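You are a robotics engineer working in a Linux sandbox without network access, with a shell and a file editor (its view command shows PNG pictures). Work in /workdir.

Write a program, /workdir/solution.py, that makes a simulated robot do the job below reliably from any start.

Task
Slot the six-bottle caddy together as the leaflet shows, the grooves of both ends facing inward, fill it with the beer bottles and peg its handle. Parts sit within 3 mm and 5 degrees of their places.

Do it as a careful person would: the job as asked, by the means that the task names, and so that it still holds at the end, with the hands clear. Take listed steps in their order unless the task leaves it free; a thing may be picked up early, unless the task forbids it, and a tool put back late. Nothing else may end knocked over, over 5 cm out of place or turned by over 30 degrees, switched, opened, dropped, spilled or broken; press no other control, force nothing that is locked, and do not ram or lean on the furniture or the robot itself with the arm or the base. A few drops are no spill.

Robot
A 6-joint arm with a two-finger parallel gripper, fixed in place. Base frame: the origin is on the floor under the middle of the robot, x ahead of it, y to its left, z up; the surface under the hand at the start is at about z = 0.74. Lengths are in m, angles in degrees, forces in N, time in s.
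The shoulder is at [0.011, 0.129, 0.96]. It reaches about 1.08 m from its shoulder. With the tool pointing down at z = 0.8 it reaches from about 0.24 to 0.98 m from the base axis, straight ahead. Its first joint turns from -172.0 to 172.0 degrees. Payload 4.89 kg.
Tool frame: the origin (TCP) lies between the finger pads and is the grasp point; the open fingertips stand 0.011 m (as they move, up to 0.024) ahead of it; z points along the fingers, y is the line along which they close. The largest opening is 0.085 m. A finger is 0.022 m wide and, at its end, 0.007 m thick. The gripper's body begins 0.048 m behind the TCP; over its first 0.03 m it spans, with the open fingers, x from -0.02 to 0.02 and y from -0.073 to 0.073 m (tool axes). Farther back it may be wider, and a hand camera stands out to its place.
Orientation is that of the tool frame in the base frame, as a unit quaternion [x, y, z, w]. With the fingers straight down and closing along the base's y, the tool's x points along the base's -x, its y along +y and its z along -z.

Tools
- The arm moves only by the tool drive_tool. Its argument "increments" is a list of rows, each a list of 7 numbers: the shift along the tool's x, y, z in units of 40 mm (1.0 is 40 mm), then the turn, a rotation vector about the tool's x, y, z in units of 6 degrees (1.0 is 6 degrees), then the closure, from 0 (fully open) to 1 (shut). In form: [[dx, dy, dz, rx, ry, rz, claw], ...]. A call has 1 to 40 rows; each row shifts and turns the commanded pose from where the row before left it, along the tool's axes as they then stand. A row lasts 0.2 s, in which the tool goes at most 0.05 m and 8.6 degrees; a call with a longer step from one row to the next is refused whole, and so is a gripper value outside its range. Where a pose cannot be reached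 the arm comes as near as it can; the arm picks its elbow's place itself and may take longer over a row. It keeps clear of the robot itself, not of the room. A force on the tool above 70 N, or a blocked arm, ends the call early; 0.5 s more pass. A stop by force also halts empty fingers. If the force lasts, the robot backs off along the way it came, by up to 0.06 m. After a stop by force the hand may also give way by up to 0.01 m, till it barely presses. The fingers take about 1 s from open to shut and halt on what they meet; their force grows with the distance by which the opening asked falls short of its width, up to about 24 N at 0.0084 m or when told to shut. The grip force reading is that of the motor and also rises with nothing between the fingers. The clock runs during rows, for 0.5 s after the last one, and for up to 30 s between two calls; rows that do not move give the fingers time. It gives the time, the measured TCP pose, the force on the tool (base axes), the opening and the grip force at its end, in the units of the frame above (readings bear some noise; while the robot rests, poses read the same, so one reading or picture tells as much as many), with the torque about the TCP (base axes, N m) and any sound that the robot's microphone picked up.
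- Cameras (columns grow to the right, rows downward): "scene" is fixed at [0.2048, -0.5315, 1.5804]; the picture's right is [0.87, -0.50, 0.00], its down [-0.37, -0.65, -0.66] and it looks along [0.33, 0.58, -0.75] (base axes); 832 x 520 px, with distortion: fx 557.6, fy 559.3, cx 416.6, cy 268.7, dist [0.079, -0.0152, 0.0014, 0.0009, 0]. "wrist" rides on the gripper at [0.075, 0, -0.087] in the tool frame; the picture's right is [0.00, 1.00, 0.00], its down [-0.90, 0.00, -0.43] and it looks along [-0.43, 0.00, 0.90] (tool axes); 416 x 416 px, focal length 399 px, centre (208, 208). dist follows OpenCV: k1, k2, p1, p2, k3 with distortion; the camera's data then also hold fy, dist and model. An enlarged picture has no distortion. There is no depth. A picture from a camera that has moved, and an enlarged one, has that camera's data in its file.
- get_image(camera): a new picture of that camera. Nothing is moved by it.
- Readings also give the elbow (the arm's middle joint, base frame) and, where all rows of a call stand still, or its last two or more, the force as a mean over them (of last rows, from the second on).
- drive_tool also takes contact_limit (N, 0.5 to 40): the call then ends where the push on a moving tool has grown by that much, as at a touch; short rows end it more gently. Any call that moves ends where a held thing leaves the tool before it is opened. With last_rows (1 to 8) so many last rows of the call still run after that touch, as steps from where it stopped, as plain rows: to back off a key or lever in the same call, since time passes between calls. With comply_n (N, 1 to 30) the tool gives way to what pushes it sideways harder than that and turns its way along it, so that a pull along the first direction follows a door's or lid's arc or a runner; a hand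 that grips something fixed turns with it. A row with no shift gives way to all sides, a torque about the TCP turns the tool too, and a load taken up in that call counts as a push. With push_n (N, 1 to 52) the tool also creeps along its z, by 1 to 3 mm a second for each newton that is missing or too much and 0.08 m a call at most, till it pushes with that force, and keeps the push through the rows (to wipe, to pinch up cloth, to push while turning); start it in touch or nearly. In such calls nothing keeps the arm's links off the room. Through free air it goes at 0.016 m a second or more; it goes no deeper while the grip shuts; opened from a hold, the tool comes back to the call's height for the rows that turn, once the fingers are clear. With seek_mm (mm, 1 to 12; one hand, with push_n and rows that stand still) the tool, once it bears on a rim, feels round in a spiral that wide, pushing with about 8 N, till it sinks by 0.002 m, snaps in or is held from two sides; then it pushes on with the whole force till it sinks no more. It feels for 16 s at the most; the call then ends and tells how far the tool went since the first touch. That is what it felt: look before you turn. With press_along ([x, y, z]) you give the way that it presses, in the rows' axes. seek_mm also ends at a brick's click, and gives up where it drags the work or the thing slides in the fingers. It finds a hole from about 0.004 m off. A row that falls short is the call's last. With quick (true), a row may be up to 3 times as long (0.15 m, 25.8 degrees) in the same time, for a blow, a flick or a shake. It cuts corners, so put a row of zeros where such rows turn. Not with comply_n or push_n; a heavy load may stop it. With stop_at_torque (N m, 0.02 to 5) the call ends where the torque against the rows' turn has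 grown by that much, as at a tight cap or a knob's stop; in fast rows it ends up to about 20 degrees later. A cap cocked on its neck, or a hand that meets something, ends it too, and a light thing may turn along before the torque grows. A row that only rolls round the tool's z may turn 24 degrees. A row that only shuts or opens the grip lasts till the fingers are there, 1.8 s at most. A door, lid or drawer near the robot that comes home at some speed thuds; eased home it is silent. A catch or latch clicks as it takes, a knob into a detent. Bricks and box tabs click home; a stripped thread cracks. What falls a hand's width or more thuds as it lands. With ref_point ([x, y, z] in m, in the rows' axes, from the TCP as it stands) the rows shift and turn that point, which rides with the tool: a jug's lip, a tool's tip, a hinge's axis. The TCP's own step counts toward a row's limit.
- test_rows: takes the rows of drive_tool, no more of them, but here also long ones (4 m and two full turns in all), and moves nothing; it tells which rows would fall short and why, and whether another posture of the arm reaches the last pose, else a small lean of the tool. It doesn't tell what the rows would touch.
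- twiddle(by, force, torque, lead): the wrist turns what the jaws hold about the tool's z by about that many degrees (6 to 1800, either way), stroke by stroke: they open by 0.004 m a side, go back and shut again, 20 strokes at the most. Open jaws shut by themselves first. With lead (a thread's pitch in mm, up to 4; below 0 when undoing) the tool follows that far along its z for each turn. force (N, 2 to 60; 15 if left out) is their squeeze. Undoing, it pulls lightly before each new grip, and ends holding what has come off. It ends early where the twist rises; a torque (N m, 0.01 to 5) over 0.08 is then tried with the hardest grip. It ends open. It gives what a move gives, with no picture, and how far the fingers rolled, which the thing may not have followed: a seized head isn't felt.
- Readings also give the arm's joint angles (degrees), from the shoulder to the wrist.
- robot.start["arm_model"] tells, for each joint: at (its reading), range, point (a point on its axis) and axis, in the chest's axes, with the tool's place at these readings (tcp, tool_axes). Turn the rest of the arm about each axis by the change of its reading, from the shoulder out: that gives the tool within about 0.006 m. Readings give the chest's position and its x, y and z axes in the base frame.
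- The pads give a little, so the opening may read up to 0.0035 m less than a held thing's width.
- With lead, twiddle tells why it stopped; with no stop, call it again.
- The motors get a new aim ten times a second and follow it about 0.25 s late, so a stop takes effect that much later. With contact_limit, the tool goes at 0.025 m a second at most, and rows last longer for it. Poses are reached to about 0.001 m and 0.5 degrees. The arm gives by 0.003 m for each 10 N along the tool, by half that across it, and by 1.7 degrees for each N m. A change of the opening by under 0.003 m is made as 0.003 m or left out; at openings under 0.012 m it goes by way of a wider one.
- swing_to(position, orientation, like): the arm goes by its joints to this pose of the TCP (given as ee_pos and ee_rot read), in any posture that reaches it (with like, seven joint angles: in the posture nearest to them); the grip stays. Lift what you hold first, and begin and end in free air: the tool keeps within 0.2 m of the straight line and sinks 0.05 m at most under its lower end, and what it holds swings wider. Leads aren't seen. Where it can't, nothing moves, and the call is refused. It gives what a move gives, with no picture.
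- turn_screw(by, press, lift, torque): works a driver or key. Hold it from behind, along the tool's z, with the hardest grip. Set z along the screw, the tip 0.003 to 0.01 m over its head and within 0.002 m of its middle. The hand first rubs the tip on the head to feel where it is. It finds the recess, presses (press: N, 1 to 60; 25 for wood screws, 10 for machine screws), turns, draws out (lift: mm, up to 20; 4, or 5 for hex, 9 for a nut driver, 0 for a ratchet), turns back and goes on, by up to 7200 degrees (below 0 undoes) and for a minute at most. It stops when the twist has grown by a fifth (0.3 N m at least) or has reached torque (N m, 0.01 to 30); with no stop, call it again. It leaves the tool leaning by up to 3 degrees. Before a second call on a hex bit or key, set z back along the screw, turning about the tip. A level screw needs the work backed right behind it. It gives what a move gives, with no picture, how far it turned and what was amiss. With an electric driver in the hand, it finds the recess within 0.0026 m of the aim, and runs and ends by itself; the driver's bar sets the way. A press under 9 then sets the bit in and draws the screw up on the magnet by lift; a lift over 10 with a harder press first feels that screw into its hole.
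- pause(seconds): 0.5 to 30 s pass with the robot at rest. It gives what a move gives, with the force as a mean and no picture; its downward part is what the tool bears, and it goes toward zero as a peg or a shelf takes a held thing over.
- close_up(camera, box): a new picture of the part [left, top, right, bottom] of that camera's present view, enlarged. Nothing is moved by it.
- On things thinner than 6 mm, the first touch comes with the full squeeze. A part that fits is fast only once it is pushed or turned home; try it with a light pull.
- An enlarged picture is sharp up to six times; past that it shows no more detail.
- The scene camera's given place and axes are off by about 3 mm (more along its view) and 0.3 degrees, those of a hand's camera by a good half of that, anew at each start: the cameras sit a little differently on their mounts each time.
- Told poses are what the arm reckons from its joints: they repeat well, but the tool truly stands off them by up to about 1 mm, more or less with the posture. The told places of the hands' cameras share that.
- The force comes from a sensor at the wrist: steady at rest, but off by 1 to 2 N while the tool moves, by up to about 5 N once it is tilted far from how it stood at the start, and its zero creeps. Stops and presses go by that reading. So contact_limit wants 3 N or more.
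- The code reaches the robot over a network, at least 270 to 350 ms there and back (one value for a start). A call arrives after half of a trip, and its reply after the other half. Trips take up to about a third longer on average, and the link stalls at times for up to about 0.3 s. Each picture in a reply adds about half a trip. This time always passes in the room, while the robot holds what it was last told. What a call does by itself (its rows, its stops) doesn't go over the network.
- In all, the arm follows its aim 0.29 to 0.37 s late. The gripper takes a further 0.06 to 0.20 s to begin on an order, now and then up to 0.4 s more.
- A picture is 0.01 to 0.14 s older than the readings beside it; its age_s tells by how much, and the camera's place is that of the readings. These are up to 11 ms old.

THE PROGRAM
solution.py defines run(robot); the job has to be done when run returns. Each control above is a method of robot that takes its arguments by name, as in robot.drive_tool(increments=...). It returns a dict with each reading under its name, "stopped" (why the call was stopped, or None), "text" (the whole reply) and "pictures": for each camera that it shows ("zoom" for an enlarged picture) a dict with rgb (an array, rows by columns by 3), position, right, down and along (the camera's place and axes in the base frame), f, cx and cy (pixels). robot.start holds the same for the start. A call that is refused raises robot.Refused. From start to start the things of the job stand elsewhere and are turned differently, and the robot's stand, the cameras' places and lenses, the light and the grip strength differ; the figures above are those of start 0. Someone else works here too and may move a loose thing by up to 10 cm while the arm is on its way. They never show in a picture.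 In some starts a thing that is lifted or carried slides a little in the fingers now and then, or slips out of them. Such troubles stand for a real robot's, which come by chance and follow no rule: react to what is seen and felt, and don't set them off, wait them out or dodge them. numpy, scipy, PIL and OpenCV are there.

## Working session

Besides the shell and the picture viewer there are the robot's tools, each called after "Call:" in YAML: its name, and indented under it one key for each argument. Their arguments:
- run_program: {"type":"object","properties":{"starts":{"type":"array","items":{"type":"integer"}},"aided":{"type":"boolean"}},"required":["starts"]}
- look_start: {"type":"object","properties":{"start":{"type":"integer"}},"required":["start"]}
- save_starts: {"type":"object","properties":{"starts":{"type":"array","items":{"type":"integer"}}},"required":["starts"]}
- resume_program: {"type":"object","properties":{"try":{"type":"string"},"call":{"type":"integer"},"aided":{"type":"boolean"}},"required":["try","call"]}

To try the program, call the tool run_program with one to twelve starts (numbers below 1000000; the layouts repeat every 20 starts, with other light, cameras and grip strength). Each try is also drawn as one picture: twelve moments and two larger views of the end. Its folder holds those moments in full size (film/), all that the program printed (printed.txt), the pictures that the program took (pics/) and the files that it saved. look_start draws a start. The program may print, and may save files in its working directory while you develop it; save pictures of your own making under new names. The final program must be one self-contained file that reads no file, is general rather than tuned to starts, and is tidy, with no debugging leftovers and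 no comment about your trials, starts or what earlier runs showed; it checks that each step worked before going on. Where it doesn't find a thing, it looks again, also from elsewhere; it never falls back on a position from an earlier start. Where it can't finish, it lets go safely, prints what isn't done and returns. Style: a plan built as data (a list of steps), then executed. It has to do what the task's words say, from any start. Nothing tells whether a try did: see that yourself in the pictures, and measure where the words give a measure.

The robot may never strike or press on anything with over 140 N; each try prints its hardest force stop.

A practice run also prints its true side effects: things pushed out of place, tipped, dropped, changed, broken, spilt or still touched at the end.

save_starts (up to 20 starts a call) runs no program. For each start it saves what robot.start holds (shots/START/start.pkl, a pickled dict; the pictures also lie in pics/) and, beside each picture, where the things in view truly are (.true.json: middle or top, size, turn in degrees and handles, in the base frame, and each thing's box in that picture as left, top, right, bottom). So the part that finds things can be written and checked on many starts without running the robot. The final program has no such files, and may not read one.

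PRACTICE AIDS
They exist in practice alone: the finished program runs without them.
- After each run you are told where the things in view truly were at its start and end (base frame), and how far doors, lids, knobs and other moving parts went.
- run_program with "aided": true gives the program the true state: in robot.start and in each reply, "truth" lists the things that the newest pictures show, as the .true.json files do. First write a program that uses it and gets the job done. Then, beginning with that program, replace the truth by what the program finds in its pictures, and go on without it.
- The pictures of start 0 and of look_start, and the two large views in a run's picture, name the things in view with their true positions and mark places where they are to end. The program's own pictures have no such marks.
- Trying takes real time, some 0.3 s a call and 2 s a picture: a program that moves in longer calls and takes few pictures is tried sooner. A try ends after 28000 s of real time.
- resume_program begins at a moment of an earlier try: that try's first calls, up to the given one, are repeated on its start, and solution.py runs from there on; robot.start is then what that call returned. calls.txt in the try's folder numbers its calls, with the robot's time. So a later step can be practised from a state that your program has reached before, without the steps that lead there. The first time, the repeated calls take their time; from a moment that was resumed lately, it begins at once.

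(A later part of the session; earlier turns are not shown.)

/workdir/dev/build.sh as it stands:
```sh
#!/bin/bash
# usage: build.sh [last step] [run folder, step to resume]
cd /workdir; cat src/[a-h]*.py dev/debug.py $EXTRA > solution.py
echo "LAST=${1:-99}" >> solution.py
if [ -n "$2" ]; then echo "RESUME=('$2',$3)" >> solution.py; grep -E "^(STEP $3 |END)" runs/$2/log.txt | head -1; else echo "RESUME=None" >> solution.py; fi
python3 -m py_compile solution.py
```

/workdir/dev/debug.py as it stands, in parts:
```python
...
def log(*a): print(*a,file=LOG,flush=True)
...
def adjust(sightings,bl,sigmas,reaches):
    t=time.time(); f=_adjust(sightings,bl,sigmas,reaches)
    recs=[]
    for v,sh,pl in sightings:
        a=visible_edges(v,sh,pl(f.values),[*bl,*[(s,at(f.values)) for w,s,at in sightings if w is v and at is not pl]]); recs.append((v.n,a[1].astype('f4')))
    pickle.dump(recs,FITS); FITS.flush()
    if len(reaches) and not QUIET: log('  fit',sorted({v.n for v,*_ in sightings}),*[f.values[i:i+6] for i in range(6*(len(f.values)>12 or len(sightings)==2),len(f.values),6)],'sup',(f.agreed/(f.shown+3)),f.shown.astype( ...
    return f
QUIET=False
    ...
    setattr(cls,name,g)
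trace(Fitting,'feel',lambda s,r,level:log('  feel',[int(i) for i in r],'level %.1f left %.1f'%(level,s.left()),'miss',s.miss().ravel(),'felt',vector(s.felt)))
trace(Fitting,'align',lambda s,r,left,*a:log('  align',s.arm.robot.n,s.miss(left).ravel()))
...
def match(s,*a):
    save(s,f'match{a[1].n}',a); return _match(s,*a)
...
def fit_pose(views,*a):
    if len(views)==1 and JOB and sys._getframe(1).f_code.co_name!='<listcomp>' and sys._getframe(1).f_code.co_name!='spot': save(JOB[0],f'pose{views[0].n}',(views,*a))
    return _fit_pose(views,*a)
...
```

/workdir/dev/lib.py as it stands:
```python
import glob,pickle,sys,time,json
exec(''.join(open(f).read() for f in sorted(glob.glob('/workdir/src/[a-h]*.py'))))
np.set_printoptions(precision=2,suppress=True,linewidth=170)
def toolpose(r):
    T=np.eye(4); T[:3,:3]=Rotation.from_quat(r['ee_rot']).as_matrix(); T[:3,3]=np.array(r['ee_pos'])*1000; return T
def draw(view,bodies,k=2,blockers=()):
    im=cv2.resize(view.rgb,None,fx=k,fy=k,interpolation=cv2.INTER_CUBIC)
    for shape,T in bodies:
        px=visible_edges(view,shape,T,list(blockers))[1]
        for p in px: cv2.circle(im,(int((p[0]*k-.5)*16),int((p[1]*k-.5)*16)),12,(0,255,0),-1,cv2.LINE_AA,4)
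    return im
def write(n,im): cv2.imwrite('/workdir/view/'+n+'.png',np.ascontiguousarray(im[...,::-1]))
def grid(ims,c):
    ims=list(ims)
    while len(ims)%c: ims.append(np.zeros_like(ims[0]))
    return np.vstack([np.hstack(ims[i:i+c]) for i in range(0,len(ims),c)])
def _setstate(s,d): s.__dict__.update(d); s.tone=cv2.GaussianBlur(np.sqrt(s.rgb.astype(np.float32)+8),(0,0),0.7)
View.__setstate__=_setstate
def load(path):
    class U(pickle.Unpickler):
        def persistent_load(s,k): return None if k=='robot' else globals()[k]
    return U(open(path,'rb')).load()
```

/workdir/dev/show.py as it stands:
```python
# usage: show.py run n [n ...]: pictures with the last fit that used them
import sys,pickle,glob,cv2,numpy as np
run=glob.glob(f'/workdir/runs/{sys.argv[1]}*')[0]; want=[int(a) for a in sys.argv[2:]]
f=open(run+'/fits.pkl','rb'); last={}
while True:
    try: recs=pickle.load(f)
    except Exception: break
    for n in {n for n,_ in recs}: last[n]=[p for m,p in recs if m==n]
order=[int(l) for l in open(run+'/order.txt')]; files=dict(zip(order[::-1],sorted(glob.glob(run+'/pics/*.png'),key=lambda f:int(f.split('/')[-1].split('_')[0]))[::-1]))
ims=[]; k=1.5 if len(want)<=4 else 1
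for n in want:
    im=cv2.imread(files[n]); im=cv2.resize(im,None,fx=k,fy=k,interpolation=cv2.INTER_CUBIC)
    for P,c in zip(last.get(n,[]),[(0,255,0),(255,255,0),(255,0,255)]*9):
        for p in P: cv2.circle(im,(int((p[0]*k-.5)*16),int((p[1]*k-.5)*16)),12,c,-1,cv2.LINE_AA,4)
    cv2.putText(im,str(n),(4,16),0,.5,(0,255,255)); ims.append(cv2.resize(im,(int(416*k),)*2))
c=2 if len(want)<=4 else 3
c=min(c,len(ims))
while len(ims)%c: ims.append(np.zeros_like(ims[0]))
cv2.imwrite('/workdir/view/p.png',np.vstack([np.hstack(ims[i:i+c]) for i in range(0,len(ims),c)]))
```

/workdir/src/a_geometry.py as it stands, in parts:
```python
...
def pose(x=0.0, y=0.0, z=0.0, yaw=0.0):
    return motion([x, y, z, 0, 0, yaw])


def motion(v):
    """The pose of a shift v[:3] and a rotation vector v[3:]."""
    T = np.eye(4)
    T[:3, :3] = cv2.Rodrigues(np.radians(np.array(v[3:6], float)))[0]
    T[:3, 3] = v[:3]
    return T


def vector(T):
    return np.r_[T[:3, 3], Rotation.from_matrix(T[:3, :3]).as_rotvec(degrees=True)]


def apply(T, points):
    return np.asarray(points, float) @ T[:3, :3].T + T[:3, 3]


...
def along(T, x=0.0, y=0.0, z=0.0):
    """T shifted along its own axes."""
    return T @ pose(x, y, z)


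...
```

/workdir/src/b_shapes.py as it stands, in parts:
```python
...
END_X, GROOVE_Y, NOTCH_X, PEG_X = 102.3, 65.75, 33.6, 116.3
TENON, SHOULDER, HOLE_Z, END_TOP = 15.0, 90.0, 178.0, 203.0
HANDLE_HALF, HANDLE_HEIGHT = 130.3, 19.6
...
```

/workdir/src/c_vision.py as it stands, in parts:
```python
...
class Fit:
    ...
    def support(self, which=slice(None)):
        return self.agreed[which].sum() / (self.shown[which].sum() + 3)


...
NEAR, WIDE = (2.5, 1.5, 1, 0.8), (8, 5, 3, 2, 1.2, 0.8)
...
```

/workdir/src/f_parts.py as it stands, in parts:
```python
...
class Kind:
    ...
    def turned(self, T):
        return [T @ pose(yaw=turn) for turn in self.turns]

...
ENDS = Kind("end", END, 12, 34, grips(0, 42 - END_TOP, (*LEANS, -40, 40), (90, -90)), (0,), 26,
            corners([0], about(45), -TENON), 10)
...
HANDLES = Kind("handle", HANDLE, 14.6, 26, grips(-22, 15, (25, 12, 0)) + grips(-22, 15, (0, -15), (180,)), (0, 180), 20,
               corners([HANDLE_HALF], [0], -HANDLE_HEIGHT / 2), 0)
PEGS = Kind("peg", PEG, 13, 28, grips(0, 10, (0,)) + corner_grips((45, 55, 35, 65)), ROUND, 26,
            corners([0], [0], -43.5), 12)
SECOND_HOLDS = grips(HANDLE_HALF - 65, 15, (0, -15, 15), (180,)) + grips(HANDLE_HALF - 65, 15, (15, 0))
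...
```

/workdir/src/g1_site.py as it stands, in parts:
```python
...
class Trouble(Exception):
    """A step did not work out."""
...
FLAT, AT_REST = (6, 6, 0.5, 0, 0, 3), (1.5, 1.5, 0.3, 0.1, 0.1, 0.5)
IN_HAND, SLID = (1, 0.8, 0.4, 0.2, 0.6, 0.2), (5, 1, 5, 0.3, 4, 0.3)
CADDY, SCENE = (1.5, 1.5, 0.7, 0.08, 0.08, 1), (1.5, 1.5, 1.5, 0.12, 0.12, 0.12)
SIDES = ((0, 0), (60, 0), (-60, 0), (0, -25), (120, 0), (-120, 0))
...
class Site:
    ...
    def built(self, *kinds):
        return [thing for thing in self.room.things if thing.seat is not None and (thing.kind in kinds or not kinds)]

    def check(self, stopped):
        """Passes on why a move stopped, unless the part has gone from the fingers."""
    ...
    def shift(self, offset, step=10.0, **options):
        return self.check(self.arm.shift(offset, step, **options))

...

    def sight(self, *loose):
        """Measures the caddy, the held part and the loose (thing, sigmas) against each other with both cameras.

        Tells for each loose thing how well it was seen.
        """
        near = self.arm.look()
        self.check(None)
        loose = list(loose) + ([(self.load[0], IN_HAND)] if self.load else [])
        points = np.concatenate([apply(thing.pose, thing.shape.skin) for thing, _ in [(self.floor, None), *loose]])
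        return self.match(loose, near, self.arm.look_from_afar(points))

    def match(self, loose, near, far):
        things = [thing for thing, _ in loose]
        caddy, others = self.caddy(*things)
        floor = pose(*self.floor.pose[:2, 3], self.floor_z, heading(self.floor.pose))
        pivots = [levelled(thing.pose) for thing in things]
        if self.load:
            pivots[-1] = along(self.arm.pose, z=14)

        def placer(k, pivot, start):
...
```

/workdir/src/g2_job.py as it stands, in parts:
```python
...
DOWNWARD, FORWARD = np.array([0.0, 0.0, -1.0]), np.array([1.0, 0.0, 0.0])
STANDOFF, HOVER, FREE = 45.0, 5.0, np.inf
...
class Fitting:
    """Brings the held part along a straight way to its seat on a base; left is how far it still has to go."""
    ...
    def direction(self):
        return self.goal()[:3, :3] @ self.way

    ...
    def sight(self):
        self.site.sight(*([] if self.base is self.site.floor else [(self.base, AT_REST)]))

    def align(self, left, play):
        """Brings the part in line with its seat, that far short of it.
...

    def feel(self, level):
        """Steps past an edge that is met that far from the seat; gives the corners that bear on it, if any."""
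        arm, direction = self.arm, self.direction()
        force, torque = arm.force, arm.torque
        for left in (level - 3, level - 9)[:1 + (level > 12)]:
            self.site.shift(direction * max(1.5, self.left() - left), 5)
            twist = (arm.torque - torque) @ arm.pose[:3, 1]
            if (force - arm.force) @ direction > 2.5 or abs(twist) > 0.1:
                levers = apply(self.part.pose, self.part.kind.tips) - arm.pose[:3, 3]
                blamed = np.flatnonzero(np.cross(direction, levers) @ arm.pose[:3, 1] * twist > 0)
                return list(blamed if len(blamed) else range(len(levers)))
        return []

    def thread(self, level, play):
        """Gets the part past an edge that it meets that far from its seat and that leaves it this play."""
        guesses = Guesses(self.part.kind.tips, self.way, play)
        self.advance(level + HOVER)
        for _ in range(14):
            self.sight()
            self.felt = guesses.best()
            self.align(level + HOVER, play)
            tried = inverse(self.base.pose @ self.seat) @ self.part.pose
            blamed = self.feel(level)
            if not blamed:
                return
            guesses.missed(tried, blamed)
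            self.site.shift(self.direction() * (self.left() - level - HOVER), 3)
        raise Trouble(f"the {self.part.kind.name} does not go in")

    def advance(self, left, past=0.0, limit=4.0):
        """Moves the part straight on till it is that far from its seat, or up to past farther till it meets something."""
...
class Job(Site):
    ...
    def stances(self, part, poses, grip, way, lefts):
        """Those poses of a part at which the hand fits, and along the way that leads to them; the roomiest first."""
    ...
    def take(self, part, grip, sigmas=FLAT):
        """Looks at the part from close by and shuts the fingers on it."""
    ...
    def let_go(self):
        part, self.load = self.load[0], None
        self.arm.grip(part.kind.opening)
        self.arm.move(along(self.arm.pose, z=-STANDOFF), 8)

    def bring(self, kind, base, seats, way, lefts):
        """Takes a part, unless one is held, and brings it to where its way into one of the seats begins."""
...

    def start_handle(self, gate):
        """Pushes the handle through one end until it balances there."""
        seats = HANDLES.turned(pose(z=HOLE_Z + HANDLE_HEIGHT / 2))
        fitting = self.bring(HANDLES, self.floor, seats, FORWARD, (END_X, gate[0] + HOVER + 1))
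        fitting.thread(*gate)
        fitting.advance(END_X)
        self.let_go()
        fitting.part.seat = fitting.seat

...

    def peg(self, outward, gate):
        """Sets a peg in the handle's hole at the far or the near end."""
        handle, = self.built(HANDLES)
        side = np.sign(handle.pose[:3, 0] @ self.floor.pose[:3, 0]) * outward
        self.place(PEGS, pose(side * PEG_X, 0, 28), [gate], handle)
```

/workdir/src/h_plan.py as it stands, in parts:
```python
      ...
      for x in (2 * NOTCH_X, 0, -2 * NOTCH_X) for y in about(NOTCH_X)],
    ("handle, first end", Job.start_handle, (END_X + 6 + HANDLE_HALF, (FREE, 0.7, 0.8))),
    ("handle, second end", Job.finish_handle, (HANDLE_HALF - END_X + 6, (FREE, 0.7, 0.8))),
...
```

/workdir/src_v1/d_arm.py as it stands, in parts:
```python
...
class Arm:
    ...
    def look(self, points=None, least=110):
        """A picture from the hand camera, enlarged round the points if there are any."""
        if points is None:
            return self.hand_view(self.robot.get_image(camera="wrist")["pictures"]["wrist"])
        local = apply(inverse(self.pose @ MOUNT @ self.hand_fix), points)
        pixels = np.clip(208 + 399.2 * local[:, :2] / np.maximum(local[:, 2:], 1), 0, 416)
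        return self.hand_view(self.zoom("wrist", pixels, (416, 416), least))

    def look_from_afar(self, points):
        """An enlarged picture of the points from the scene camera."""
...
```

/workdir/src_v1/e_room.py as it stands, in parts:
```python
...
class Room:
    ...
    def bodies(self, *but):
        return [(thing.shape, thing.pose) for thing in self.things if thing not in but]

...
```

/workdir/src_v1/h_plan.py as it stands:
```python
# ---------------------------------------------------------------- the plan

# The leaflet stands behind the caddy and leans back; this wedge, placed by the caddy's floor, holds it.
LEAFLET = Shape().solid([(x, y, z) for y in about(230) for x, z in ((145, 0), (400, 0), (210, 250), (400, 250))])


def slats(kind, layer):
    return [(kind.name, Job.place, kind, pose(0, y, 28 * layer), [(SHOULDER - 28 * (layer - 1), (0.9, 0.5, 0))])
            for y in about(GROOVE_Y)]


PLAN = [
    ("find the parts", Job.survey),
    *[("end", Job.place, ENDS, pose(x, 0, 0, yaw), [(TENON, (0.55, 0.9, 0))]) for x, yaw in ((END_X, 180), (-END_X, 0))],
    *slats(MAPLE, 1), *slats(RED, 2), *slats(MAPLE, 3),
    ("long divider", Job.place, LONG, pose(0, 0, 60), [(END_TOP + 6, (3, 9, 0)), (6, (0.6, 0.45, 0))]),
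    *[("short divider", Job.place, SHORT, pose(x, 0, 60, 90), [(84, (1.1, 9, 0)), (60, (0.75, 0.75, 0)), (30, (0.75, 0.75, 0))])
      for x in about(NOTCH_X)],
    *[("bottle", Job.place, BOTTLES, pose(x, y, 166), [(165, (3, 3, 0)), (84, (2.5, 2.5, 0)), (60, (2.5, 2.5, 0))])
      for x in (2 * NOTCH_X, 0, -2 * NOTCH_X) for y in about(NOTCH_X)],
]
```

```bash
cd /workdir && grep -E "^(STEP|  placed|  feel)" runs/019_start0/log.txt | cut -c1-170; awk '/^STEP 18/,0' runs/019_start0/log.txt | grep -v '^    ' | cut -c1-200
```

```text
STEP 12 bottle call 320 real 0
  feel [] level 165.0 left 156.0 miss [  0.36   0.04 155.97] felt [0. 0. 0. 0. 0. 0.]
  feel [] level 84.0 left 75.5 miss [-1.08 -0.25 75.45] felt [0. 0. 0. 0. 0. 0.]
  placed [ 0.56 -0.58  0.36  0.06  0.01 -0.03] floor [626.61  84.93 758.64  -0.07  -0.01  27.17]
STEP 13 bottle call 346 real 42
  feel [] level 165.0 left 156.6 miss [ -0.56  -0.13 156.59] felt [0. 0. 0. 0. 0. 0.]
  feel [] level 84.0 left 75.3 miss [-0.11  0.05 75.27] felt [0. 0. 0. 0. 0. 0.]
  placed [ 3.15  1.01 -0.4   0.09  0.01 -0.01] floor [627.36  84.8  759.83  -0.06   0.02  27.31]
STEP 14 bottle call 370 real 80
  feel [] level 165.0 left 155.7 miss [  0.1   -0.47 155.73] felt [0. 0. 0. 0. 0. 0.]
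  feel [] level 84.0 left 75.4 miss [ 0.58 -0.45 75.36] felt [0. 0. 0. 0. 0. 0.]
  placed [ 2.07  0.41  0.23  0.04  0.02 -0.03] floor [627.11  85.42 758.79  -0.02  -0.02  27.23]
STEP 15 bottle call 398 real 121
  feel [] level 165.0 left 155.4 miss [  0.83   1.13 155.42] felt [0. 0. 0. 0. 0. 0.]
  feel [] level 84.0 left 75.5 miss [-0.38  0.02 75.52] felt [0. 0. 0. 0. 0. 0.]
  placed [ 1.07  1.41 -0.06 -0.    0.02  0.02] floor [627.69  85.49 759.21  -0.01   0.01  27.21]
STEP 16 bottle call 425 real 169
  feel [] level 165.0 left 155.2 miss [ -0.48   0.4  155.19] felt [0. 0. 0. 0. 0. 0.]
  feel [] level 84.0 left 74.4 miss [ 0.74  1.69 74.36] felt [0. 0. 0. 0. 0. 0.]
  placed [ 0.43 -0.87  0.2  -0.03  0.02 -0.01] floor [627.81  86.13 759.15  -0.04  -0.04  27.1 ]
STEP 17 bottle call 452 real 214
  feel [] level 165.0 left 155.7 miss [  1.51   0.41 155.69] felt [0. 0. 0. 0. 0. 0.]
  feel [] level 84.0 left 75.0 miss [-0.59  0.26 74.96] felt [0. 0. 0. 0. 0. 0.]
  placed [0.45 1.54 0.23 0.02 0.   0.03] floor [627.4   86.03 758.93  -0.07  -0.01  27.05]
STEP 18 handle, first end call 478 real 260
  feel [] level 238.6 left 230.3 miss [-230.35   -0.17   -0.06] felt [0. 0. 0. 0. 0. 0.]
  placed [-103.18   -0.3     0.43   -0.21    0.09   -0.1 ] floor [626.9   86.41 759.28  -0.02   0.    26.96]
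STEP 19 handle, second end call 496 real 294
STEP 18 handle, first end call 478 real 260
  choose [570.41 -87.69 790.32] grip [0] roll -31
   d479 t1003 r1 [551.4  83.3 970.8] F [ 0.2 -0.8 -1. ] M [-0.03 -0.02  0.01] w26.0    
   d480 t1009 r22 [519.8 -88.4 837.1] F [-0.7 -0.1  1.2] M [-0.05  0.05  0.02] w26.0    
  fit [481] [-0.62  0.14 -0.11  0.    0.   -0.3 ] sup [0.89] [254] 0.1s
   d482 t1012 r10 [538.2 -88.7 795.5] F [-0.3 -0.2  0.4] M [-0.06  0.05  0.03] w26.0 {'contact_limit': 6}   
  fit [483] [ 0.3   0.13 -0.14  0.    0.   -0.  ] sup [0.97] [248] 0.0s
   d484 t1015 r1 [538.2 -88.6 795.5] F [-0.5  0.   0.6] M [-0.05  0.05  0.03] w14.7    
   d485 t1017 r6 [538.2 -88.6 815.3] F [-0.1 -0.1 -0.4] M [-0.06  0.1   0.  ] w14.7    
   d486 t1022 r24 [381.4 -40.2 998.6] F [0.4 0.4 1.7] M [-0.09  0.1   0.03] w14.7    
  fit [487, 488] [-0.07  0.5  -0.02 -0.03 -0.    0.1 ] [ 0.3   0.66  0.13 -0.03  0.03 -0.05] sup [0.83 0.87 0.92 0.88] [110 621 223 192] 0.3s
  fit [487, 488] [-0.15  0.48 -0.05 -0.03  0.01  0.1 ] [ 0.74  0.66  0.31 -0.04 -0.01 -0.06] sup [0.84 0.87 0.91 0.89] [110 620 223 192] 0.4s
   d489 t1027 r7 [381.3 -40.5 953.2] F [-0.1  0.3  0.9] M [-0.11  0.1   0.01] w14.7    
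  advance 243.6 -> 244.6
  fit [490, 491] [-0.2   0.06 -0.04 -0.02  0.01 -0.18] [0.11 0.01 0.13 0.01 0.11 0.02] sup [0.74 0.85 0.92 0.94] [ 67 604 222 191] 0.3s
  fit [490, 491] [-0.19  0.03 -0.13 -0.02  0.   -0.18] [0.09 0.01 0.46 0.   0.11 0.03] sup [0.74 0.85 0.88 0.94] [ 67 604 222 191] 0.5s
  align 491 [-0.61  0.08 -0.01]
   d492 t1030 r2 [389.5 -36.6 952.8] F [-0.3 -0.3  0.7] M [-0.09  0.09  0.01] w14.7    
   d493 t1031 r2 [394.  -34.5 952.7] F [-1.2 -1.3  0.1] M [-0.05  0.09  0.06] w14.7    
  feel [] level 238.6 left 230.3 miss [-230.35   -0.17   -0.06] felt [0. 0. 0. 0. 0. 0.]
   d494 t1039 r33 [507.2  23.5 953.4] F [-1.1 -1.3  0.7] M [-0.1   0.04 -0.02] w14.7 {'contact_limit': 4.0}   
  advance 102.3 -> 103.2
   d495 t1040 r1 [507.2  23.5 953.4] F [-1.1 -0.2  0.5] M [-0.07  0.06  0.01] w26.0    
   d496 t1042 r6 [490.5  15.  994.4] F [ 0.2 -1.1  0.2] M [-0.07  0.06  0.01] w26.0    
  placed [-103.18   -0.3     0.43   -0.21    0.09   -0.1 ] floor [626.9   86.41 759.28  -0.02   0.    26.96]
STEP 19 handle, second end call 496 real 294
  fit [497, 498] [-0.03 -0.61  0.07 -0.02  0.01  0.1 ] [ 1.6   0.04  0.05  0.   -0.63  0.33] sup [0.79 0.88 0.8  0.4 ] [308 776 218 234] 0.7s
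  fit [497, 498] [-0.07 -0.52  0.1  -0.04  0.    0.16] [ 5.08 -0.26  0.28 -0.03 -2.42  0.12] sup [0.81 0.86 0.84 0.47] [303 779 230 232] 0.7s
   d499 t1054 r39 [ 594.4   69.7 1000.3] F [ 0.7 -0.8 -0.4] M [-0.01 -0.02  0.01] w26.0    
  fit [500] [-1.63 -0.91  0.03  0.   -0.04 -0.67] sup [0.71] [142] 0.1s
   d501 t1057 r9 [595.4  66.7 955.4] F [ 0.2 -1.8  1.1] M [-0.02 -0.02  0.03] w26.0 {'contact_limit': 6}   
  fit [502] [-0.5  -0.5   0.02  0.   -0.04 -0.04] sup [0.73] [137] 0.1s
   d503 t1059 r1 [595.4  66.7 955.5] F [-0.2 -1.6  0.9] M [-0.04 -0.01  0.05] w15.1    
  fit [504, 505] [-0.44 -0.81 -0.12 -0.02 -0.04  0.07] [-0.41  0.72 -0.01  0.   -0.34  0.05] sup [0.69 0.89 0.68 0.52] [285 813 115 163] 0.5s
  fit [504, 505] [-0.46 -0.87 -0.1  -0.01 -0.03  0.04] [  3.79   1.08 -10.16   0.01   5.72  -0.01] sup [0.68 0.89 0.71 0.65] [272 811 113 155] 0.6s
   d506 t1063 r4 [594.4  68.3 955.2] F [ 0.6 -0.8  2.2] M [-0.03  0.13  0.01] w14.7    
   d508 t1065 r4 [594.6  68.  954.1] F [ 0.4 -0.4  3.7] M [-0.03  0.25 -0.02] w14.7    
  align 508 [-0.19 -0.25  0.01]
   d509 t1067 r17 [602.5  72.1 953.4] F [ 0.2 -1.3  1.1] M [-0.06  0.27 -0.02] w14.7 {'contact_limit': 4.0} stopped in row 5: the force on the tool changed by as much a {'stopped in row 5': "the force
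FAILED Traceback (most recent call last):
  File "solution.py", line 1382, in run
  File "solution.py", line 1271, in finish_handle
  File "solution.py", line 1126, in thread
  File "solution.py", line 1346, in g
  File "solution.py", line 1147, in advance
<run_path>.Trouble: the handle caught on its way
```

```bash
cd /workdir && python3 dev/show.py 019 497 498 504 505
```

```text
(no output)
```

View /workdir/view/p.png

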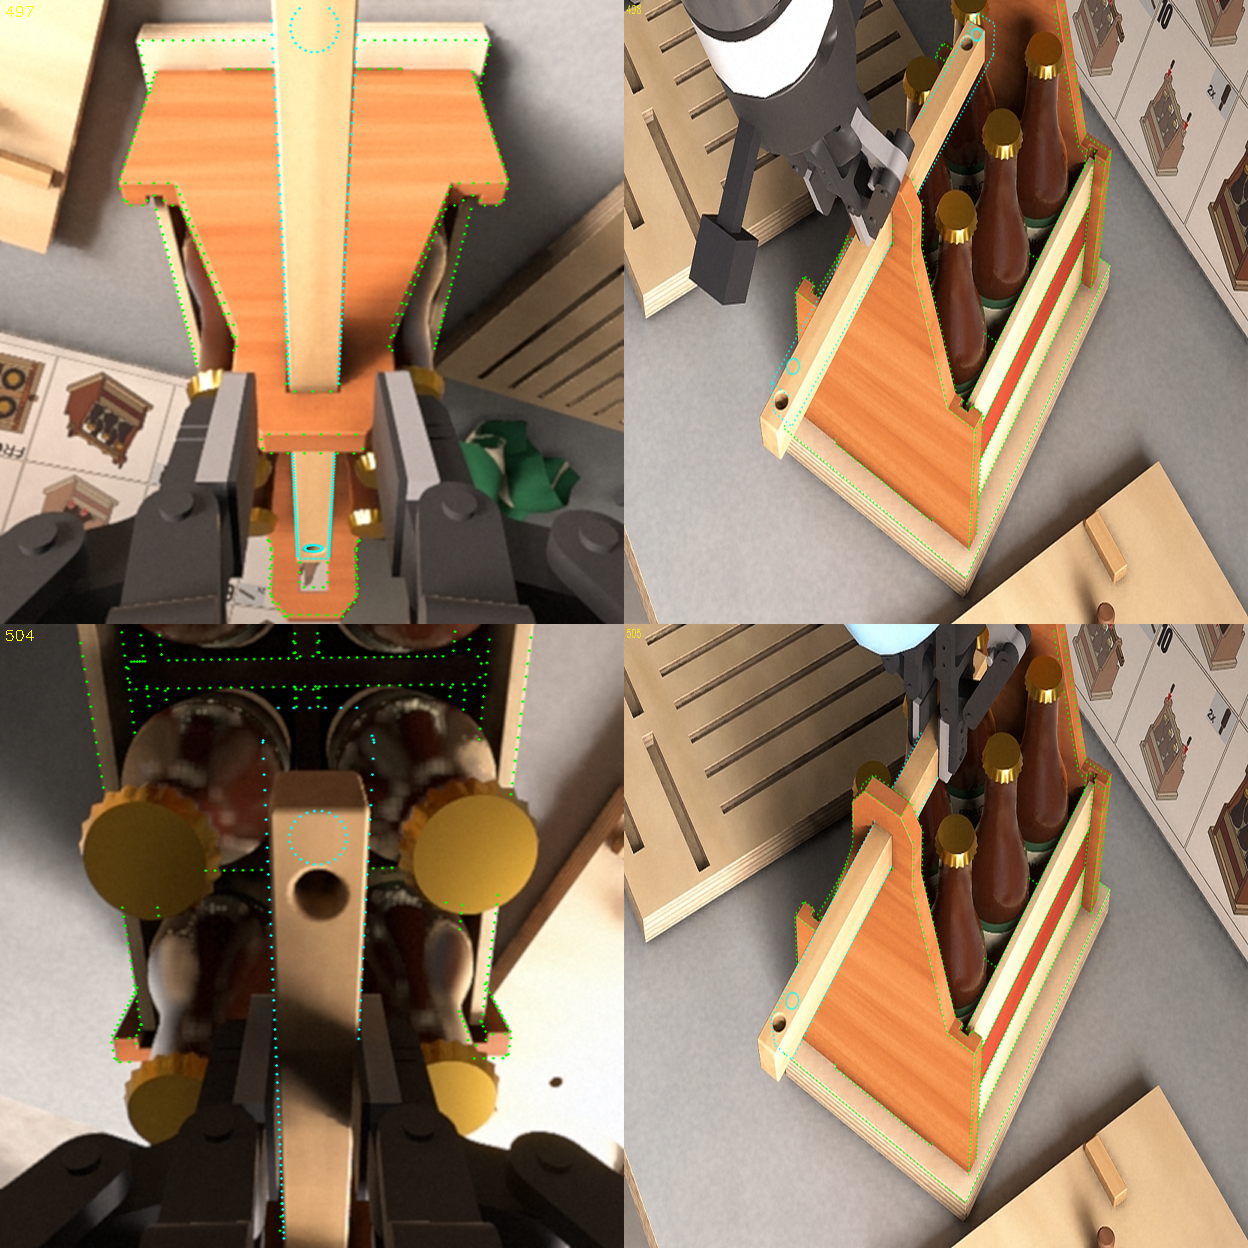

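```bash
cd /workdir && python3 - <<'E'
p='src/g1_site.py'; s=open(p).read()
old=s[s.index("    def sight(self, *loose):"):s.index("    def match(self")]
new='''    def views(self, *things):
        """A picture from the hand and one from afar that shows the caddy and those things."""
        near = self.arm.look()
        self.check(None)
        points = np.concatenate([apply(thing.pose, thing.shape.skin) for thing in (self.floor, *things)])
        return near, self.arm.look_from_afar(points)

    def sight(self, *loose):
        """Measures the caddy, the held part and the loose (thing, sigmas) against each other with both cameras.

        Tells for each loose thing how well it was seen.
        """
        loose = list(loose) + ([(self.load[0], IN_HAND)] if self.load else [])
        return self.match(loose, *self.views(*(thing for thing, _ in loose)))

    def likeliest(self, thing, poses, sigmas, views):
        """The best of the fits that begin at those poses."""
        others = self.room.bodies(thing, *self.trays)
        fits = (fit_pose(views, thing.shape, T, thing.kind.loose(sigmas), others, WIDE[1:]) for T in poses)
        return max(fits, key=lambda fit: fit.agreed.sum() * fit.support())

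'''
s=s.replace(old,new)
s=s.replace("CADDY, SCENE =","LEANING = (0.3, 0.3, 0.1, 0.1, 2, 0.2)\nCADDY, SCENE =")
open(p,'w').write(s)
p='src/g2_job.py'; s=open(p).read()
old=s[s.index("    def start_handle"):s.index("    def peg(")]
new='''    def ends(self):
        return [(end, LEANING) for end in self.built(ENDS)]

    def holes(self, handle):
        """Where the holes of both ends are along the handle, the rear one first."""
        return np.sort([apply(inverse(handle.pose) @ end.pose, [0, 0, HOLE_Z])[0] for end in self.built(ENDS)])

    def push_handle(self, fitting, weights):
        """Pushes on till that mean of the holes is at the handle's middle; the ends lean along with the handle."""
        for _ in range(4):
            fitting.sight()
            short = self.holes(fitting.part) @ weights
            log('  holes', self.holes(fitting.part), 'left', fitting.left(), [vector(inverse(self.floor.pose @ e.seat) @ e.pose) for e in self.built(ENDS)])
            if short < 0.8:
                return
            self.shift(fitting.direction() * short, 3, contact_limit=6)

    def start_handle(self, gate):
        """Pushes the handle through one end until it balances there."""
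        seats = HANDLES.turned(pose(z=HOLE_Z + HANDLE_HEIGHT / 2))
        fitting = self.bring(HANDLES, self.floor, seats, FORWARD, (END_X, gate[0] + HOVER + 1))
        fitting.thread(*gate)
        fitting.advance(END_X)
        self.push_handle(fitting, (1, 0))
        self.let_go()
        fitting.part.seat = fitting.seat

    def finish_handle(self, gate):
        """Takes the handle between the ends and pushes it on through the other one."""
        handle, = self.built(HANDLES)
        if not self.load:
            hole = along(self.floor.pose @ handle.seat, x=-END_X, z=-HANDLE_HEIGHT / 2)
            poses = [hole @ motion([0, 0, 0, 0, tilt, 0]) @ pose(x, 0, HANDLE_HEIGHT / 2)
                     for x in (-12, -4, 4, 12) for tilt in range(-8, 9, 2)]
            views = self.views(handle, *self.built(ENDS))
            handle.pose = self.likeliest(handle, poses, (4, 0.7, 0.7, 0.5, 2, 1), views).pose
            self.match([*self.ends(), (handle, (1, 0.5, 0.5, 0.5, 1, 1))], *views)
            log('  holes', self.holes(handle), vector(inverse(self.floor.pose @ handle.seat) @ handle.pose), [vector(inverse(self.floor.pose @ e.seat) @ e.pose) for e in self.built(ENDS)])
            left = -(inverse(self.floor.pose @ handle.seat) @ handle.pose)[0, 3]
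            fitting = [grip for grip in SECOND_HOLDS
                       if self.stances(handle, [self.floor.pose @ handle.seat], grip, FORWARD, (0, left))
                       and self.stances(handle, [handle.pose], grip, DOWNWARD, (0, 0))]
            if not fitting:
                raise Trouble("no room for the hand on the handle")
            self.take(handle, fitting[0], (2, 0.5, 0.3, 0, 0.3, 0.5))
        fitting = Fitting(self, self.floor, handle.seat, FORWARD)
        fitting.sight()
        fitting.align(fitting.left(), (FREE, 1.5, 1.5))
        fitting.thread(*gate)
        fitting.advance(0)
        self.push_handle(fitting, (0.5, 0.5))
        self.shift(fitting.direction() * fitting.left(), 3)
        fitting.sight()
        log('  holes', self.holes(fitting.part), 'left', fitting.left(), [vector(inverse(self.floor.pose @ e.seat) @ e.pose) for e in self.built(ENDS)])
        self.let_go()
        self.sight(*self.ends(), (handle, (2, 0.5, 0.5, 0.2, 0.2, 0.2)))
        log('  holes', self.holes(handle), vector(inverse(self.floor.pose @ handle.seat) @ handle.pose), [vector(inverse(self.floor.pose @ e.seat) @ e.pose) for e in self.built(ENDS)])

'''
s=s.replace(old,new)
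s=s.replace('''        self.site.sight(*([] if self.base is self.site.floor else [(self.base, AT_REST)]))''','''        site = self.site
        site.sight(*site.ends() * (self.part.kind in (HANDLES, PEGS)), *[(self.base, AT_REST)] * (self.base is not site.floor))''')
s=s.replace('''    def feel(self, level):
        """Steps past an edge that is met that far from the seat; gives the corners that bear on it, if any."""''','''    def feel(self, level, give):
        """Steps past an edge that is met that far from the seat; gives the corners that bear on it, if any."""''')
s=s.replace("for left in (level - 3, level - 9)[:1 + (level > 12)]:","for left in np.arange(level - 3, max(level - 10 - give, 0), -6):")
s=s.replace("def thread(self, level, play):","def thread(self, level, play, give=0):").replace("self.feel(level)","self.feel(level, give)")
open(p,'w').write(s)
p='src/h_plan.py'; s=open(p).read()
s=s.replace("(FREE, 0.7, 0.8))","(FREE, 0.7, 0.8), 8)")
open(p,'w').write(s)
p='dev/debug.py'; s=open(p).read()
s=s.replace("lambda s,r,level:log","lambda s,r,level,*a:log")
s=s.replace("if len(reaches) and not QUIET:","if len(reaches) and not QUIET and sys._getframe(2).f_code.co_name not in ('<genexpr>',) and sys._getframe(3).f_code.co_name not in ('<genexpr>','spot'):")
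s=s.replace("and sys._getframe(1).f_code.co_name!='spot'","and sys._getframe(1).f_code.co_name not in ('spot','<genexpr>')")
open(p,'w').write(s)
E
dev/build.sh 20 019_start0 18
```

```text
STEP 18 handle, first end call 478 real 260
```

Call:
resume_program:
  try: "019_start0"
  call: 478

```text
start 0: the program ran to its end; ended at 1237 s after 143 calls; force stops 0; side effects: caddy bar is still touched; picture: runs/020_start0/film.png
truly, at the start (base frame, m): caddy floor middle [0.628, 0.085, 0.749], turned -153.0 degrees; caddy end middle [0.632, 0.508, 0.854], turned -90.0 degrees; handle peg middle [0.591, -0.368, 0.762], turned 30.0 degrees; caddy end middle [0.632, -0.336, 0.854], turned 90.0 degrees; maple slat middle [0.614, 0.424, 0.765], turned 0.0 degrees; maple slat middle [0.614, 0.322, 0.765], turned 0.0 degrees; red slat middle [0.614, 0.458, 0.765], turned 0.0 degrees; red slat middle [0.614, 0.356, 0.765], turned 0.0 degrees; maple slat middle [0.614, 0.288, 0.765], turned 0.0 degrees; maple slat middle [0.614, 0.39, 0.765], turned 0.0 degrees; long divider middle [0.435, 0.39, 0.784], turned -90.0 degrees; short divider middle [0.479, 0.463, 0.781], turned -90.0 degrees; short divider middle [0.479, 0.317, 0.781], turned -90.0 degrees; small beer bottle middle [0.472, -0.192, 0.837], turned -150.0 degrees; small beer bottle middle [0.572, -0.192, 0.837], turned -125.0 degrees; small beer bottle middle [0.672, -0.192, 0.837], turned -100.0 degrees
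truly, at the end (base frame, m): caddy floor middle [0.629, 0.084, 0.749], turned -153.0 degrees; caddy end middle [0.723, 0.132, 0.852], turned -153.0 degrees; handle peg middle [0.591, -0.368, 0.762], turned 30.0 degrees; caddy end middle [0.537, 0.037, 0.852], turned 27.0 degrees; handle peg middle [0.622, -0.132, 0.766], turned 90.0 degrees; maple slat middle [0.66, 0.026, 0.772], turned 27.0 degrees; maple slat middle [0.662, 0.027, 0.828], turned 27.0 degrees; red slat middle [0.661, 0.026, 0.8], turned 27.0 degrees; red slat middle [0.6, 0.143, 0.8], turned 27.0 degrees; maple slat middle [0.601, 0.144, 0.828], turned 27.0 degrees; long divider middle [0.629, 0.084, 0.785], turned -153.0 degrees; short divider middle [0.599, 0.069, 0.788], turned 117.0 degrees; short divider middle [0.659, 0.1, 0.788], turned 117.0 degrees; small beer bottle middle [0.554, 0.085, 0.841], turned -92.0 degrees; small beer bottle middle [0.614, 0.115, 0.841], turned -98.0 degrees; small beer bottle middle [0.675, 0.145, 0.841], turned -73.0 degrees
step 19 handle, second end Trouble('the handle does not go in')
```

```bash
cd /workdir && awk '/^STEP 18/,0' runs/020_start0/log.txt | grep -v '^    ' | awk '/advance 102.3/,0' | head -48 | cut -c1-260; grep "  feel" runs/020_start0/log.txt | cut -c1-120
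```

```text
  advance 102.3 -> 100.6
  fit [499, 500] [-0.45 -0.09  0.44 -0.01  0.   -0.04] [ 0.01 -0.08  0.    0.01 -2.03 -0.02] [-0.09 -0.64  0.02  0.09  0.42  0.04] [ 0.97  0.01  0.   -0.01 -0.16 -0.02] sup [0.9  0.96 0.   0.92 0.83 0.72 0.92 0.98] [ 90 345   0 194 179 129 151 175] 0.5s
  fit [499, 500] [-0.45 -0.1   0.42 -0.01  0.   -0.03] [ 0.   -0.08  0.    0.01 -2.01 -0.02] [-0.1  -0.64  0.02  0.09  0.42  0.03] [ 1.02  0.01 -0.03 -0.01 -0.16 -0.02] sup [0.91 0.95 0.   0.89 0.82 0.69 0.95 0.98] [ 90 346   0 193 179 128 147 175] 0.7s
  holes [ -0.09 210.14] left 100.91426623410322 [array([-0.88, -0.52, -1.01,  0.1 , -1.95,  0.31]), array([-0.01, -0.35, -0.82, -0.05,  0.42,  0.07])]
   d501 t1049 r1 [509.3  23.9 953.1] F [-0.4 -0.5  0.5] M [-0.09  0.05  0.  ] w26.0    
   d502 t1051 r6 [492.7  15.6 993.4] F [-0.8  0.4  0.6] M [-0.05  0.06  0.01] w26.0    
  placed [-100.93   -0.19   -0.38   -0.26   -0.08    0.03] floor [627.27  85.76 759.76  -0.01  -0.    27.  ]
STEP 19 handle, second end call 502 real 58
  fit [503, 504] [-0.29 -0.11  0.46 -0.01  0.    0.1 ] [ 0.01 -0.08  0.    0.01 -0.02 -0.01] [-0.05 -0.09  0.01 -0.   -0.4   0.02] [ 0.06 -0.04 -0.06 -0.01 -0.01 -0.03] sup [0.92 0.95 0.88 0.92 0.79 0.78 0.93 0.97] [ 96 350  45 192 186 163 218 199] 0.6s
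  fit [503, 504] [-0.28 -0.12  0.44 -0.01  0.    0.1 ] [ 0.01 -0.08  0.    0.01 -0.03 -0.01] [-0.04 -0.1   0.01 -0.   -0.41  0.02] [ 0.09 -0.04 -0.07 -0.02 -0.01 -0.02] sup [0.9  0.94 0.88 0.92 0.78 0.78 0.93 0.97] [ 96 350  45 190 186 163 218 199] 0.8s
  holes [ -1.29 210.27] [-100.72   -0.03   -0.6    -0.06   -0.09   -0.04] [array([-1.16, -0.52, -1.02,  0.11, -1.97,  0.19]), array([ 0.23, -0.15, -0.83, -0.05,  0.02, -0.01])]
   d505 t1066 r39 [ 596.4   68.1 1000.3] F [ 0.4 -1.7  0.8] M [-0.03  0.01  0.03] w26.0    
  fit [506] [ 0.97 -0.64  0.01  0.   -0.02 -0.76] sup [0.73] [145] 0.1s
   d507 t1070 r10 [598.6  67.4 954.8] F [ 1.  -1.3  1.1] M [-0.02  0.01  0.02] w26.0 {'contact_limit': 6}   
  fit [508] [ 0.37 -0.26  0.03  0.   -0.08  0.16] sup [0.75] [138] 0.1s
   d509 t1072 r1 [598.6  67.4 955. ] F [ 1.2 -1.5  0.6] M [-0.04 -0.    0.03] w15.1    
  fit [510, 511] [-0.35 -1.17  0.54 -0.01 -0.    0.09] [-0.02  0.08 -0.   -0.01  0.26  0.01] [ 0.06 -0.18  0.    0.03 -0.24  0.06] [0.07 1.08 0.06 0.01 0.19 0.33] sup [0.78 0.95 0.   0.94 0.51 0.77 0.87 0.83] [228 348   0 121  47 207 117 135] 0.5s
  fit [510, 511] [-0.35 -1.07  0.63 -0.01 -0.    0.07] [-0.    0.07 -0.   -0.01  0.24 -0.01] [ 0.03 -0.2  -0.01  0.06 -0.22  0.04] [ 0.64  0.88 -1.98  0.02  1.3   0.71] sup [0.78 0.96 0.   0.94 0.51 0.83 0.87 0.92] [226 350   0 121  48 211 118 136] 0.7s
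   d512 t1076 r5 [597.7  70.4 953.7] F [ 0.5 -1.4  0.9] M [-0.    0.02  0.01] w15.1    
   d514 t1078 r4 [597.5  69.5 953.5] F [ 0.2 -1.   1.7] M [ 0.05  0.14 -0.02] w15.1    
  align 514 [-0.25  0.2   0.1 ]
   d515 t1082 r15 [650.6  95.8 952.4] F [-0.3 -0.9  0.4] M [ 0.09  0.18 -0.14] w15.1 {'contact_limit': 4.0}   
  advance 39.0 -> 39.4
  fit [516, 517] [ 0.04 -0.1   0.29 -0.01 -0.   -0.03] [ 0.05  0.13 -0.   -0.02  0.54  0.11] [ 0.01 -0.03 -0.    0.    0.36  0.01] [-0.02 -0.08  0.01  0.    0.05  0.13] sup [0.74 0.94 0.77 0.9  0.   0.39 0.84 0.95] [141 356  98 112   0 232 119 128] 0.7s
  fit [516, 517] [ 0.03 -0.03  0.22 -0.01 -0.01 -0.06] [ 0.06  0.13 -0.   -0.03  0.54  0.1 ] [ 0.04 -0.05 -0.    0.01  2.35 -0.  ] [-0.01 -0.13  0.05  0.    0.11  0.2 ] sup [0.69 0.95 0.77 0.91 0.   0.76 0.88 0.97] [139 351  97 112   0 234 118 129] 0.8s
   d518 t1086 r4 [650.7  97.1 952.8] F [-0.1 -1.7  0.5] M [-0.   -0.04  0.  ] w15.1    
   d519 t1088 r4 [650.8  96.6 953.5] F [ 0.  -0.9  0.1] M [ 0.09 -0.05 -0.04] w14.7    
  align 520 [ 0.08 -0.06  0.  ]
   d521 t1090 r2 [657.8 100.2 953.4] F [-0.1 -1.8 -0.2] M [ 0.08  0.02 -0.06] w14.7    
   d522 t1092 r2 [664.  102.6 953.4] F [-1.4 -0.6 -0.2] M [ 0.02  0.14 -0.11] w14.7    
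  feel [0] level 34.0 left 24.5 miss [-24.51  -0.95  -0.11] felt [0. 0. 0. 0. 0. 0.]
   d523 t1094 r5 [651.1  96.  953.1] F [1.3 0.  0.3] M [ 0.1  -0.01 -0.07] w14.7    
  fit [524, 525] [ 0.21 -0.17  0.34 -0.01 -0.    0.  ] [ 0.19  0.1  -0.   -0.01 -0.18 -0.03] [-0.01  0.02  0.   -0.    0.23 -0.01] [-0.01  0.03 -0.01 -0.01  0.47 -0.09] sup [0.66 0.93 0.86 0.86 0.   0.52 0.88 0.9 ] [115 351  95 112   0 231 120 129] 0.6s
  fit [524, 525] [ 0.25 -0.21  0.33 -0.01 -0.    0.02] [ 0.2   0.1  -0.   -0.01 -0.18 -0.02] [-0.03  0.01 -0.    0.   -1.1  -0.03] [ 0.05  0.03 -0.2  -0.01  0.58 -0.11] sup [0.71 0.93 0.86 0.85 0.   0.61 0.84 0.93] [115 352  94 113   0 232 119 130] 0.8s
   d526 t1098 r4 [651.1  96.2 952.5] F [-0.3 -0.8  0.7] M [ 0.11  0.08 -0.12] w14.7    
  align 526 [-0.06 -0.23  0.07]
   d527 t1099 r2 [657.9 100.1 952.4] F [ 0.4 -0.8  0.1] M [ 0.1   0.04 -0.11] w14.7    
   d528 t1101 r2 [663.6 103.  952.6] F [-0.4 -1.5  0. ] M [ 0.02  0.08 -0.08] w14.7    
   d529 t1102 r2 [667.6 105.2 952. ] F [-1.8 -3.6  0.5] M [-0.36  0.31 -0.09] w15.1    
  feel [0] level 34.0 left 20.3 miss [-20.31   0.24  -0.59] felt [ 0.   -0.27 -0.65  0.16  0.    0.  ]
   d530 t1104 r7 [651.6  96.8 952.7] F [ 1.1 -0.3 -0.4] M [ 0.13  0.01 -0.12] w15.1    
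  fit [531, 532] [-0.19 -0.04  0.35 -0.01 -0.    0.14] [ 0.1   0.09 -0.   -0.01  0.04 -0.03] [-0.    0.02  0.   -0.01  0.23 -0.  ] [ 0.01  0.04 -0.03 -0.    0.12 -0.03] sup [0.75 0.94 0.76 0.89 0.   0.48 0.87 0.91] [108 351  87 114   0 234 120 129] 0.7s
  fit [531, 532] [-0.25 -0.11  0.44 -0.01 -0.    0.15] [ 0.08  0.09 -0.   -0.01  0.05 -0.05] [-0.01  0.02  0.   -0.01 -1.96 -0.01] [ 0.05  0.05 -0.11 -0.01  0.15 -0.04] sup [0.76 0.93 0.74 0.87 0.   0.56 0.84 0.94] [109 349  87 114   0 236 119 129] 0.8s
   d533 t1109 r5 [650.1  97.8 952.3] F [ 0.9 -1.4 -0.1] M [-0.01 -0.05  0.03] w15.1    
   d534 t1110 r4 [651.   97.3 952.4] F [ 1.  -1.5  1.2] M [ 0.02 -0.01 -0.02] w14.7    
  align 534 [ 0.56 -0.32 -0.27]
   d535 t1112 r2 [656.7 100.4 952.3] F [ 1.  -1.5 -0.3] M [ 0.02 -0.06  0.01] w14.7    
   d536 t1113 r2 [663.5 103.9 953.1] F [-0.3 -1.4  0.1] M [ 0.02  0.06 -0.03] w14.7    
  feel [] level 238.6 left 224.1 miss [-224.07   -0.13    0.8 ] felt [0. 0. 0. 0. 0. 0.]
  feel [0] level 34.0 left 24.5 miss [-24.51  -0.95  -0.11] felt [0. 0. 0. 0. 0. 0.]
  feel [0] level 34.0 left 20.3 miss [-20.31   0.24  -0.59] felt [ 0.   -0.27 -0.65  0.16  0.    0.  ]
  feel [0] level 34.0 left 20.0 miss [-20.01  -0.04   0.43] felt [-0.    0.9  -0.32  0.16  0.    0.  ]
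  feel [0] level 34.0 left 30.6 miss [-30.58  -0.62  -0.51] felt [-0.    0.17  0.88 -0.03  0.    0.  ]
  feel [0] level 34.0 left 25.1 miss [-25.11   0.13  -0.06] felt [ 0.   -0.54  1.01 -0.11  0.    0.  ]
  feel [0] level 34.0 left 19.2 miss [-19.22   0.19   0.31] felt [-0.    1.28  1.   -0.28  0.    0.  ]
  feel [0] level 34.0 left 19.3 miss [-19.32  -0.13  -0.37] felt [-0.   -0.05 -1.42  0.15  0.    0.  ]
  feel [0] level 34.0 left 20.0 miss [-19.97   0.19  -0.22] felt [ 0.   -1.18  0.39  0.21  0.    0.  ]
  feel [0] level 34.0 left 19.5 miss [-19.55  -0.21  -0.07] felt [-0.    1.02 -0.92 -0.16  0.    0.  ]
  feel [0] level 34.0 left 20.0 miss [-20.01   0.18  -0.17] felt [-0.   -1.69 -1.13  0.02  0.    0.  ]
  feel [0] level 34.0 left 24.9 miss [-24.95  -0.12   0.22] felt [ 0.    1.15 -2.02  0.    0.    0.  ]
  feel [0] level 34.0 left 24.7 miss [-24.65  -0.01   0.06] felt [-0.   -0.47  1.8   0.09  0.    0.  ]
  feel [0] level 34.0 left 20.2 miss [-20.21   0.29   0.43] felt [-0.    0.25 -2.04  0.07  0.    0.  ]
  feel [0] level 34.0 left 31.0 miss [-31.     0.05  -1.04] felt [0.   1.87 1.61 0.07 0.   0.  ]
```

```bash
cd /workdir && cat > dev/lean.py <<'E'
exec(open('/workdir/dev/lib.py').read())
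import re
for run in sys.argv[1:]:
  R=glob.glob(f'/workdir/runs/{run}*')[0]+'/'
  for n in sorted(int(re.findall(r'match(\d+)',f)[0]) for f in glob.glob(R+'match*.pkl')):
    job,(loose,near,far)=load(R+f'match{n}.pkl')
    ends=job.built(ENDS)
    if len(ends)<2: continue
    for e in ends: e.pose=job.floor.pose@e.seat
    l=[(e,LEANING) for e in ends]+[x for x in loose if x[0] not in ends]
    try: sup=job.match(l,near,far)
    except Trouble as e: print(n,e); continue
    print(run,n,job.load[0].kind.name if job.load else '-',*[vector(inverse(job.floor.pose@e.seat)@e.pose)[[0,4]] for e in ends],np.array(sup[:2]))
E
python3 dev/lean.py 018 019 | awk 'NR%2==0' | head -60; python3 dev/show.py 020 516 517 531 532
```

```text
018 74 maple slat [0.93 0.57] [-0.93  0.16] [0.94 0.8 ]
018 88 - [-0.2   0.01] [ 0.17 -0.05] [0.65 0.84]
018 100 maple slat [0.43 0.13] [-0.43 -0.07] [0.94 0.87]
018 122 red slat [-0.56  0.32] [ 0.57 -0.26] [0.95 0.87]
018 144 - [ 0.07 -0.08] [-0.13  0.04] [0.74 0.85]
018 156 red slat [0.35 0.28] [-0.29 -0.12] [0.9  0.88]
018 174 maple slat [-0.37  0.67] [ 0.35 -0.29] [0.78 0.79]
018 188 - [0.03 0.03] [-0.14 -0.03] [0.86 0.82]
018 200 maple slat [0.67 0.43] [-0.63 -0.07] [0.85 0.86]
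018 227 long divider [-0.57  0.33] [ 0.58 -0.35] [0.78 0.83]
018 246 long divider [ 0.05 -0.28] [-0.05 -0.15] [0.88 0.79]
018 262 - [-0.4  -0.13] [ 0.39 -0.7 ] [0.88 0.82]
018 276 short divider [-0.53 -0.12] [0.51 0.14] [0.73 0.84]
018 292 - [-0.61  0.  ] [ 0.55 -0.36] [0.   0.75]
018 304 short divider [-0.07 -0.42] [ 0.   -0.12] [0.93 0.82]
018 319 - [-0.49 -0.22] [ 0.46 -0.94] [0.9  0.76]
018 332 bottle [-0.15 -0.02] [ 0.12 -0.19] [0.87 0.78]
019 329 bottle [-0.81  0.15] [ 0.84 -0.17] [0.87 0.85]
019 338 bottle [ 0.09 -0.15] [-0.12 -0.13] [0.79 0.79]
019 354 bottle [ 0.28 -0.41] [-0.29  0.15] [0.87 0.71]
019 362 bottle [0.27 0.  ] [-0.25 -0.07] [0.91 0.78]
019 378 bottle [-0.5   0.25] [ 0.54 -0.16] [0.83 0.77]
019 387 bottle [ 0.31 -0.08] [-0.19 -0.04] [0.85 0.78]
019 406 bottle [-0.11  0.1 ] [0.18 0.09] [0.91 0.78]
019 416 bottle [-0.43 -0.28] [0.52 0.01] [0.87 0.82]
019 433 bottle [-1.65  0.12] [ 1.61 -0.06] [0.85 0.83]
019 442 bottle [-1.01  0.27] [1.05 0.05] [0.9  0.83]
019 460 bottle [-1.3   0.04] [ 1.23 -0.12] [0.91 0.76]
019 470 bottle [-0.93  0.06] [ 0.94 -0.07] [0.91 0.9 ]
019 487 handle [ 0.02 -0.11] [-0.03 -0.02] [0.92 0.81]
019 497 - [ 0.   -2.01] [ 0.02 -0.19] [0.89 0.84]
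```

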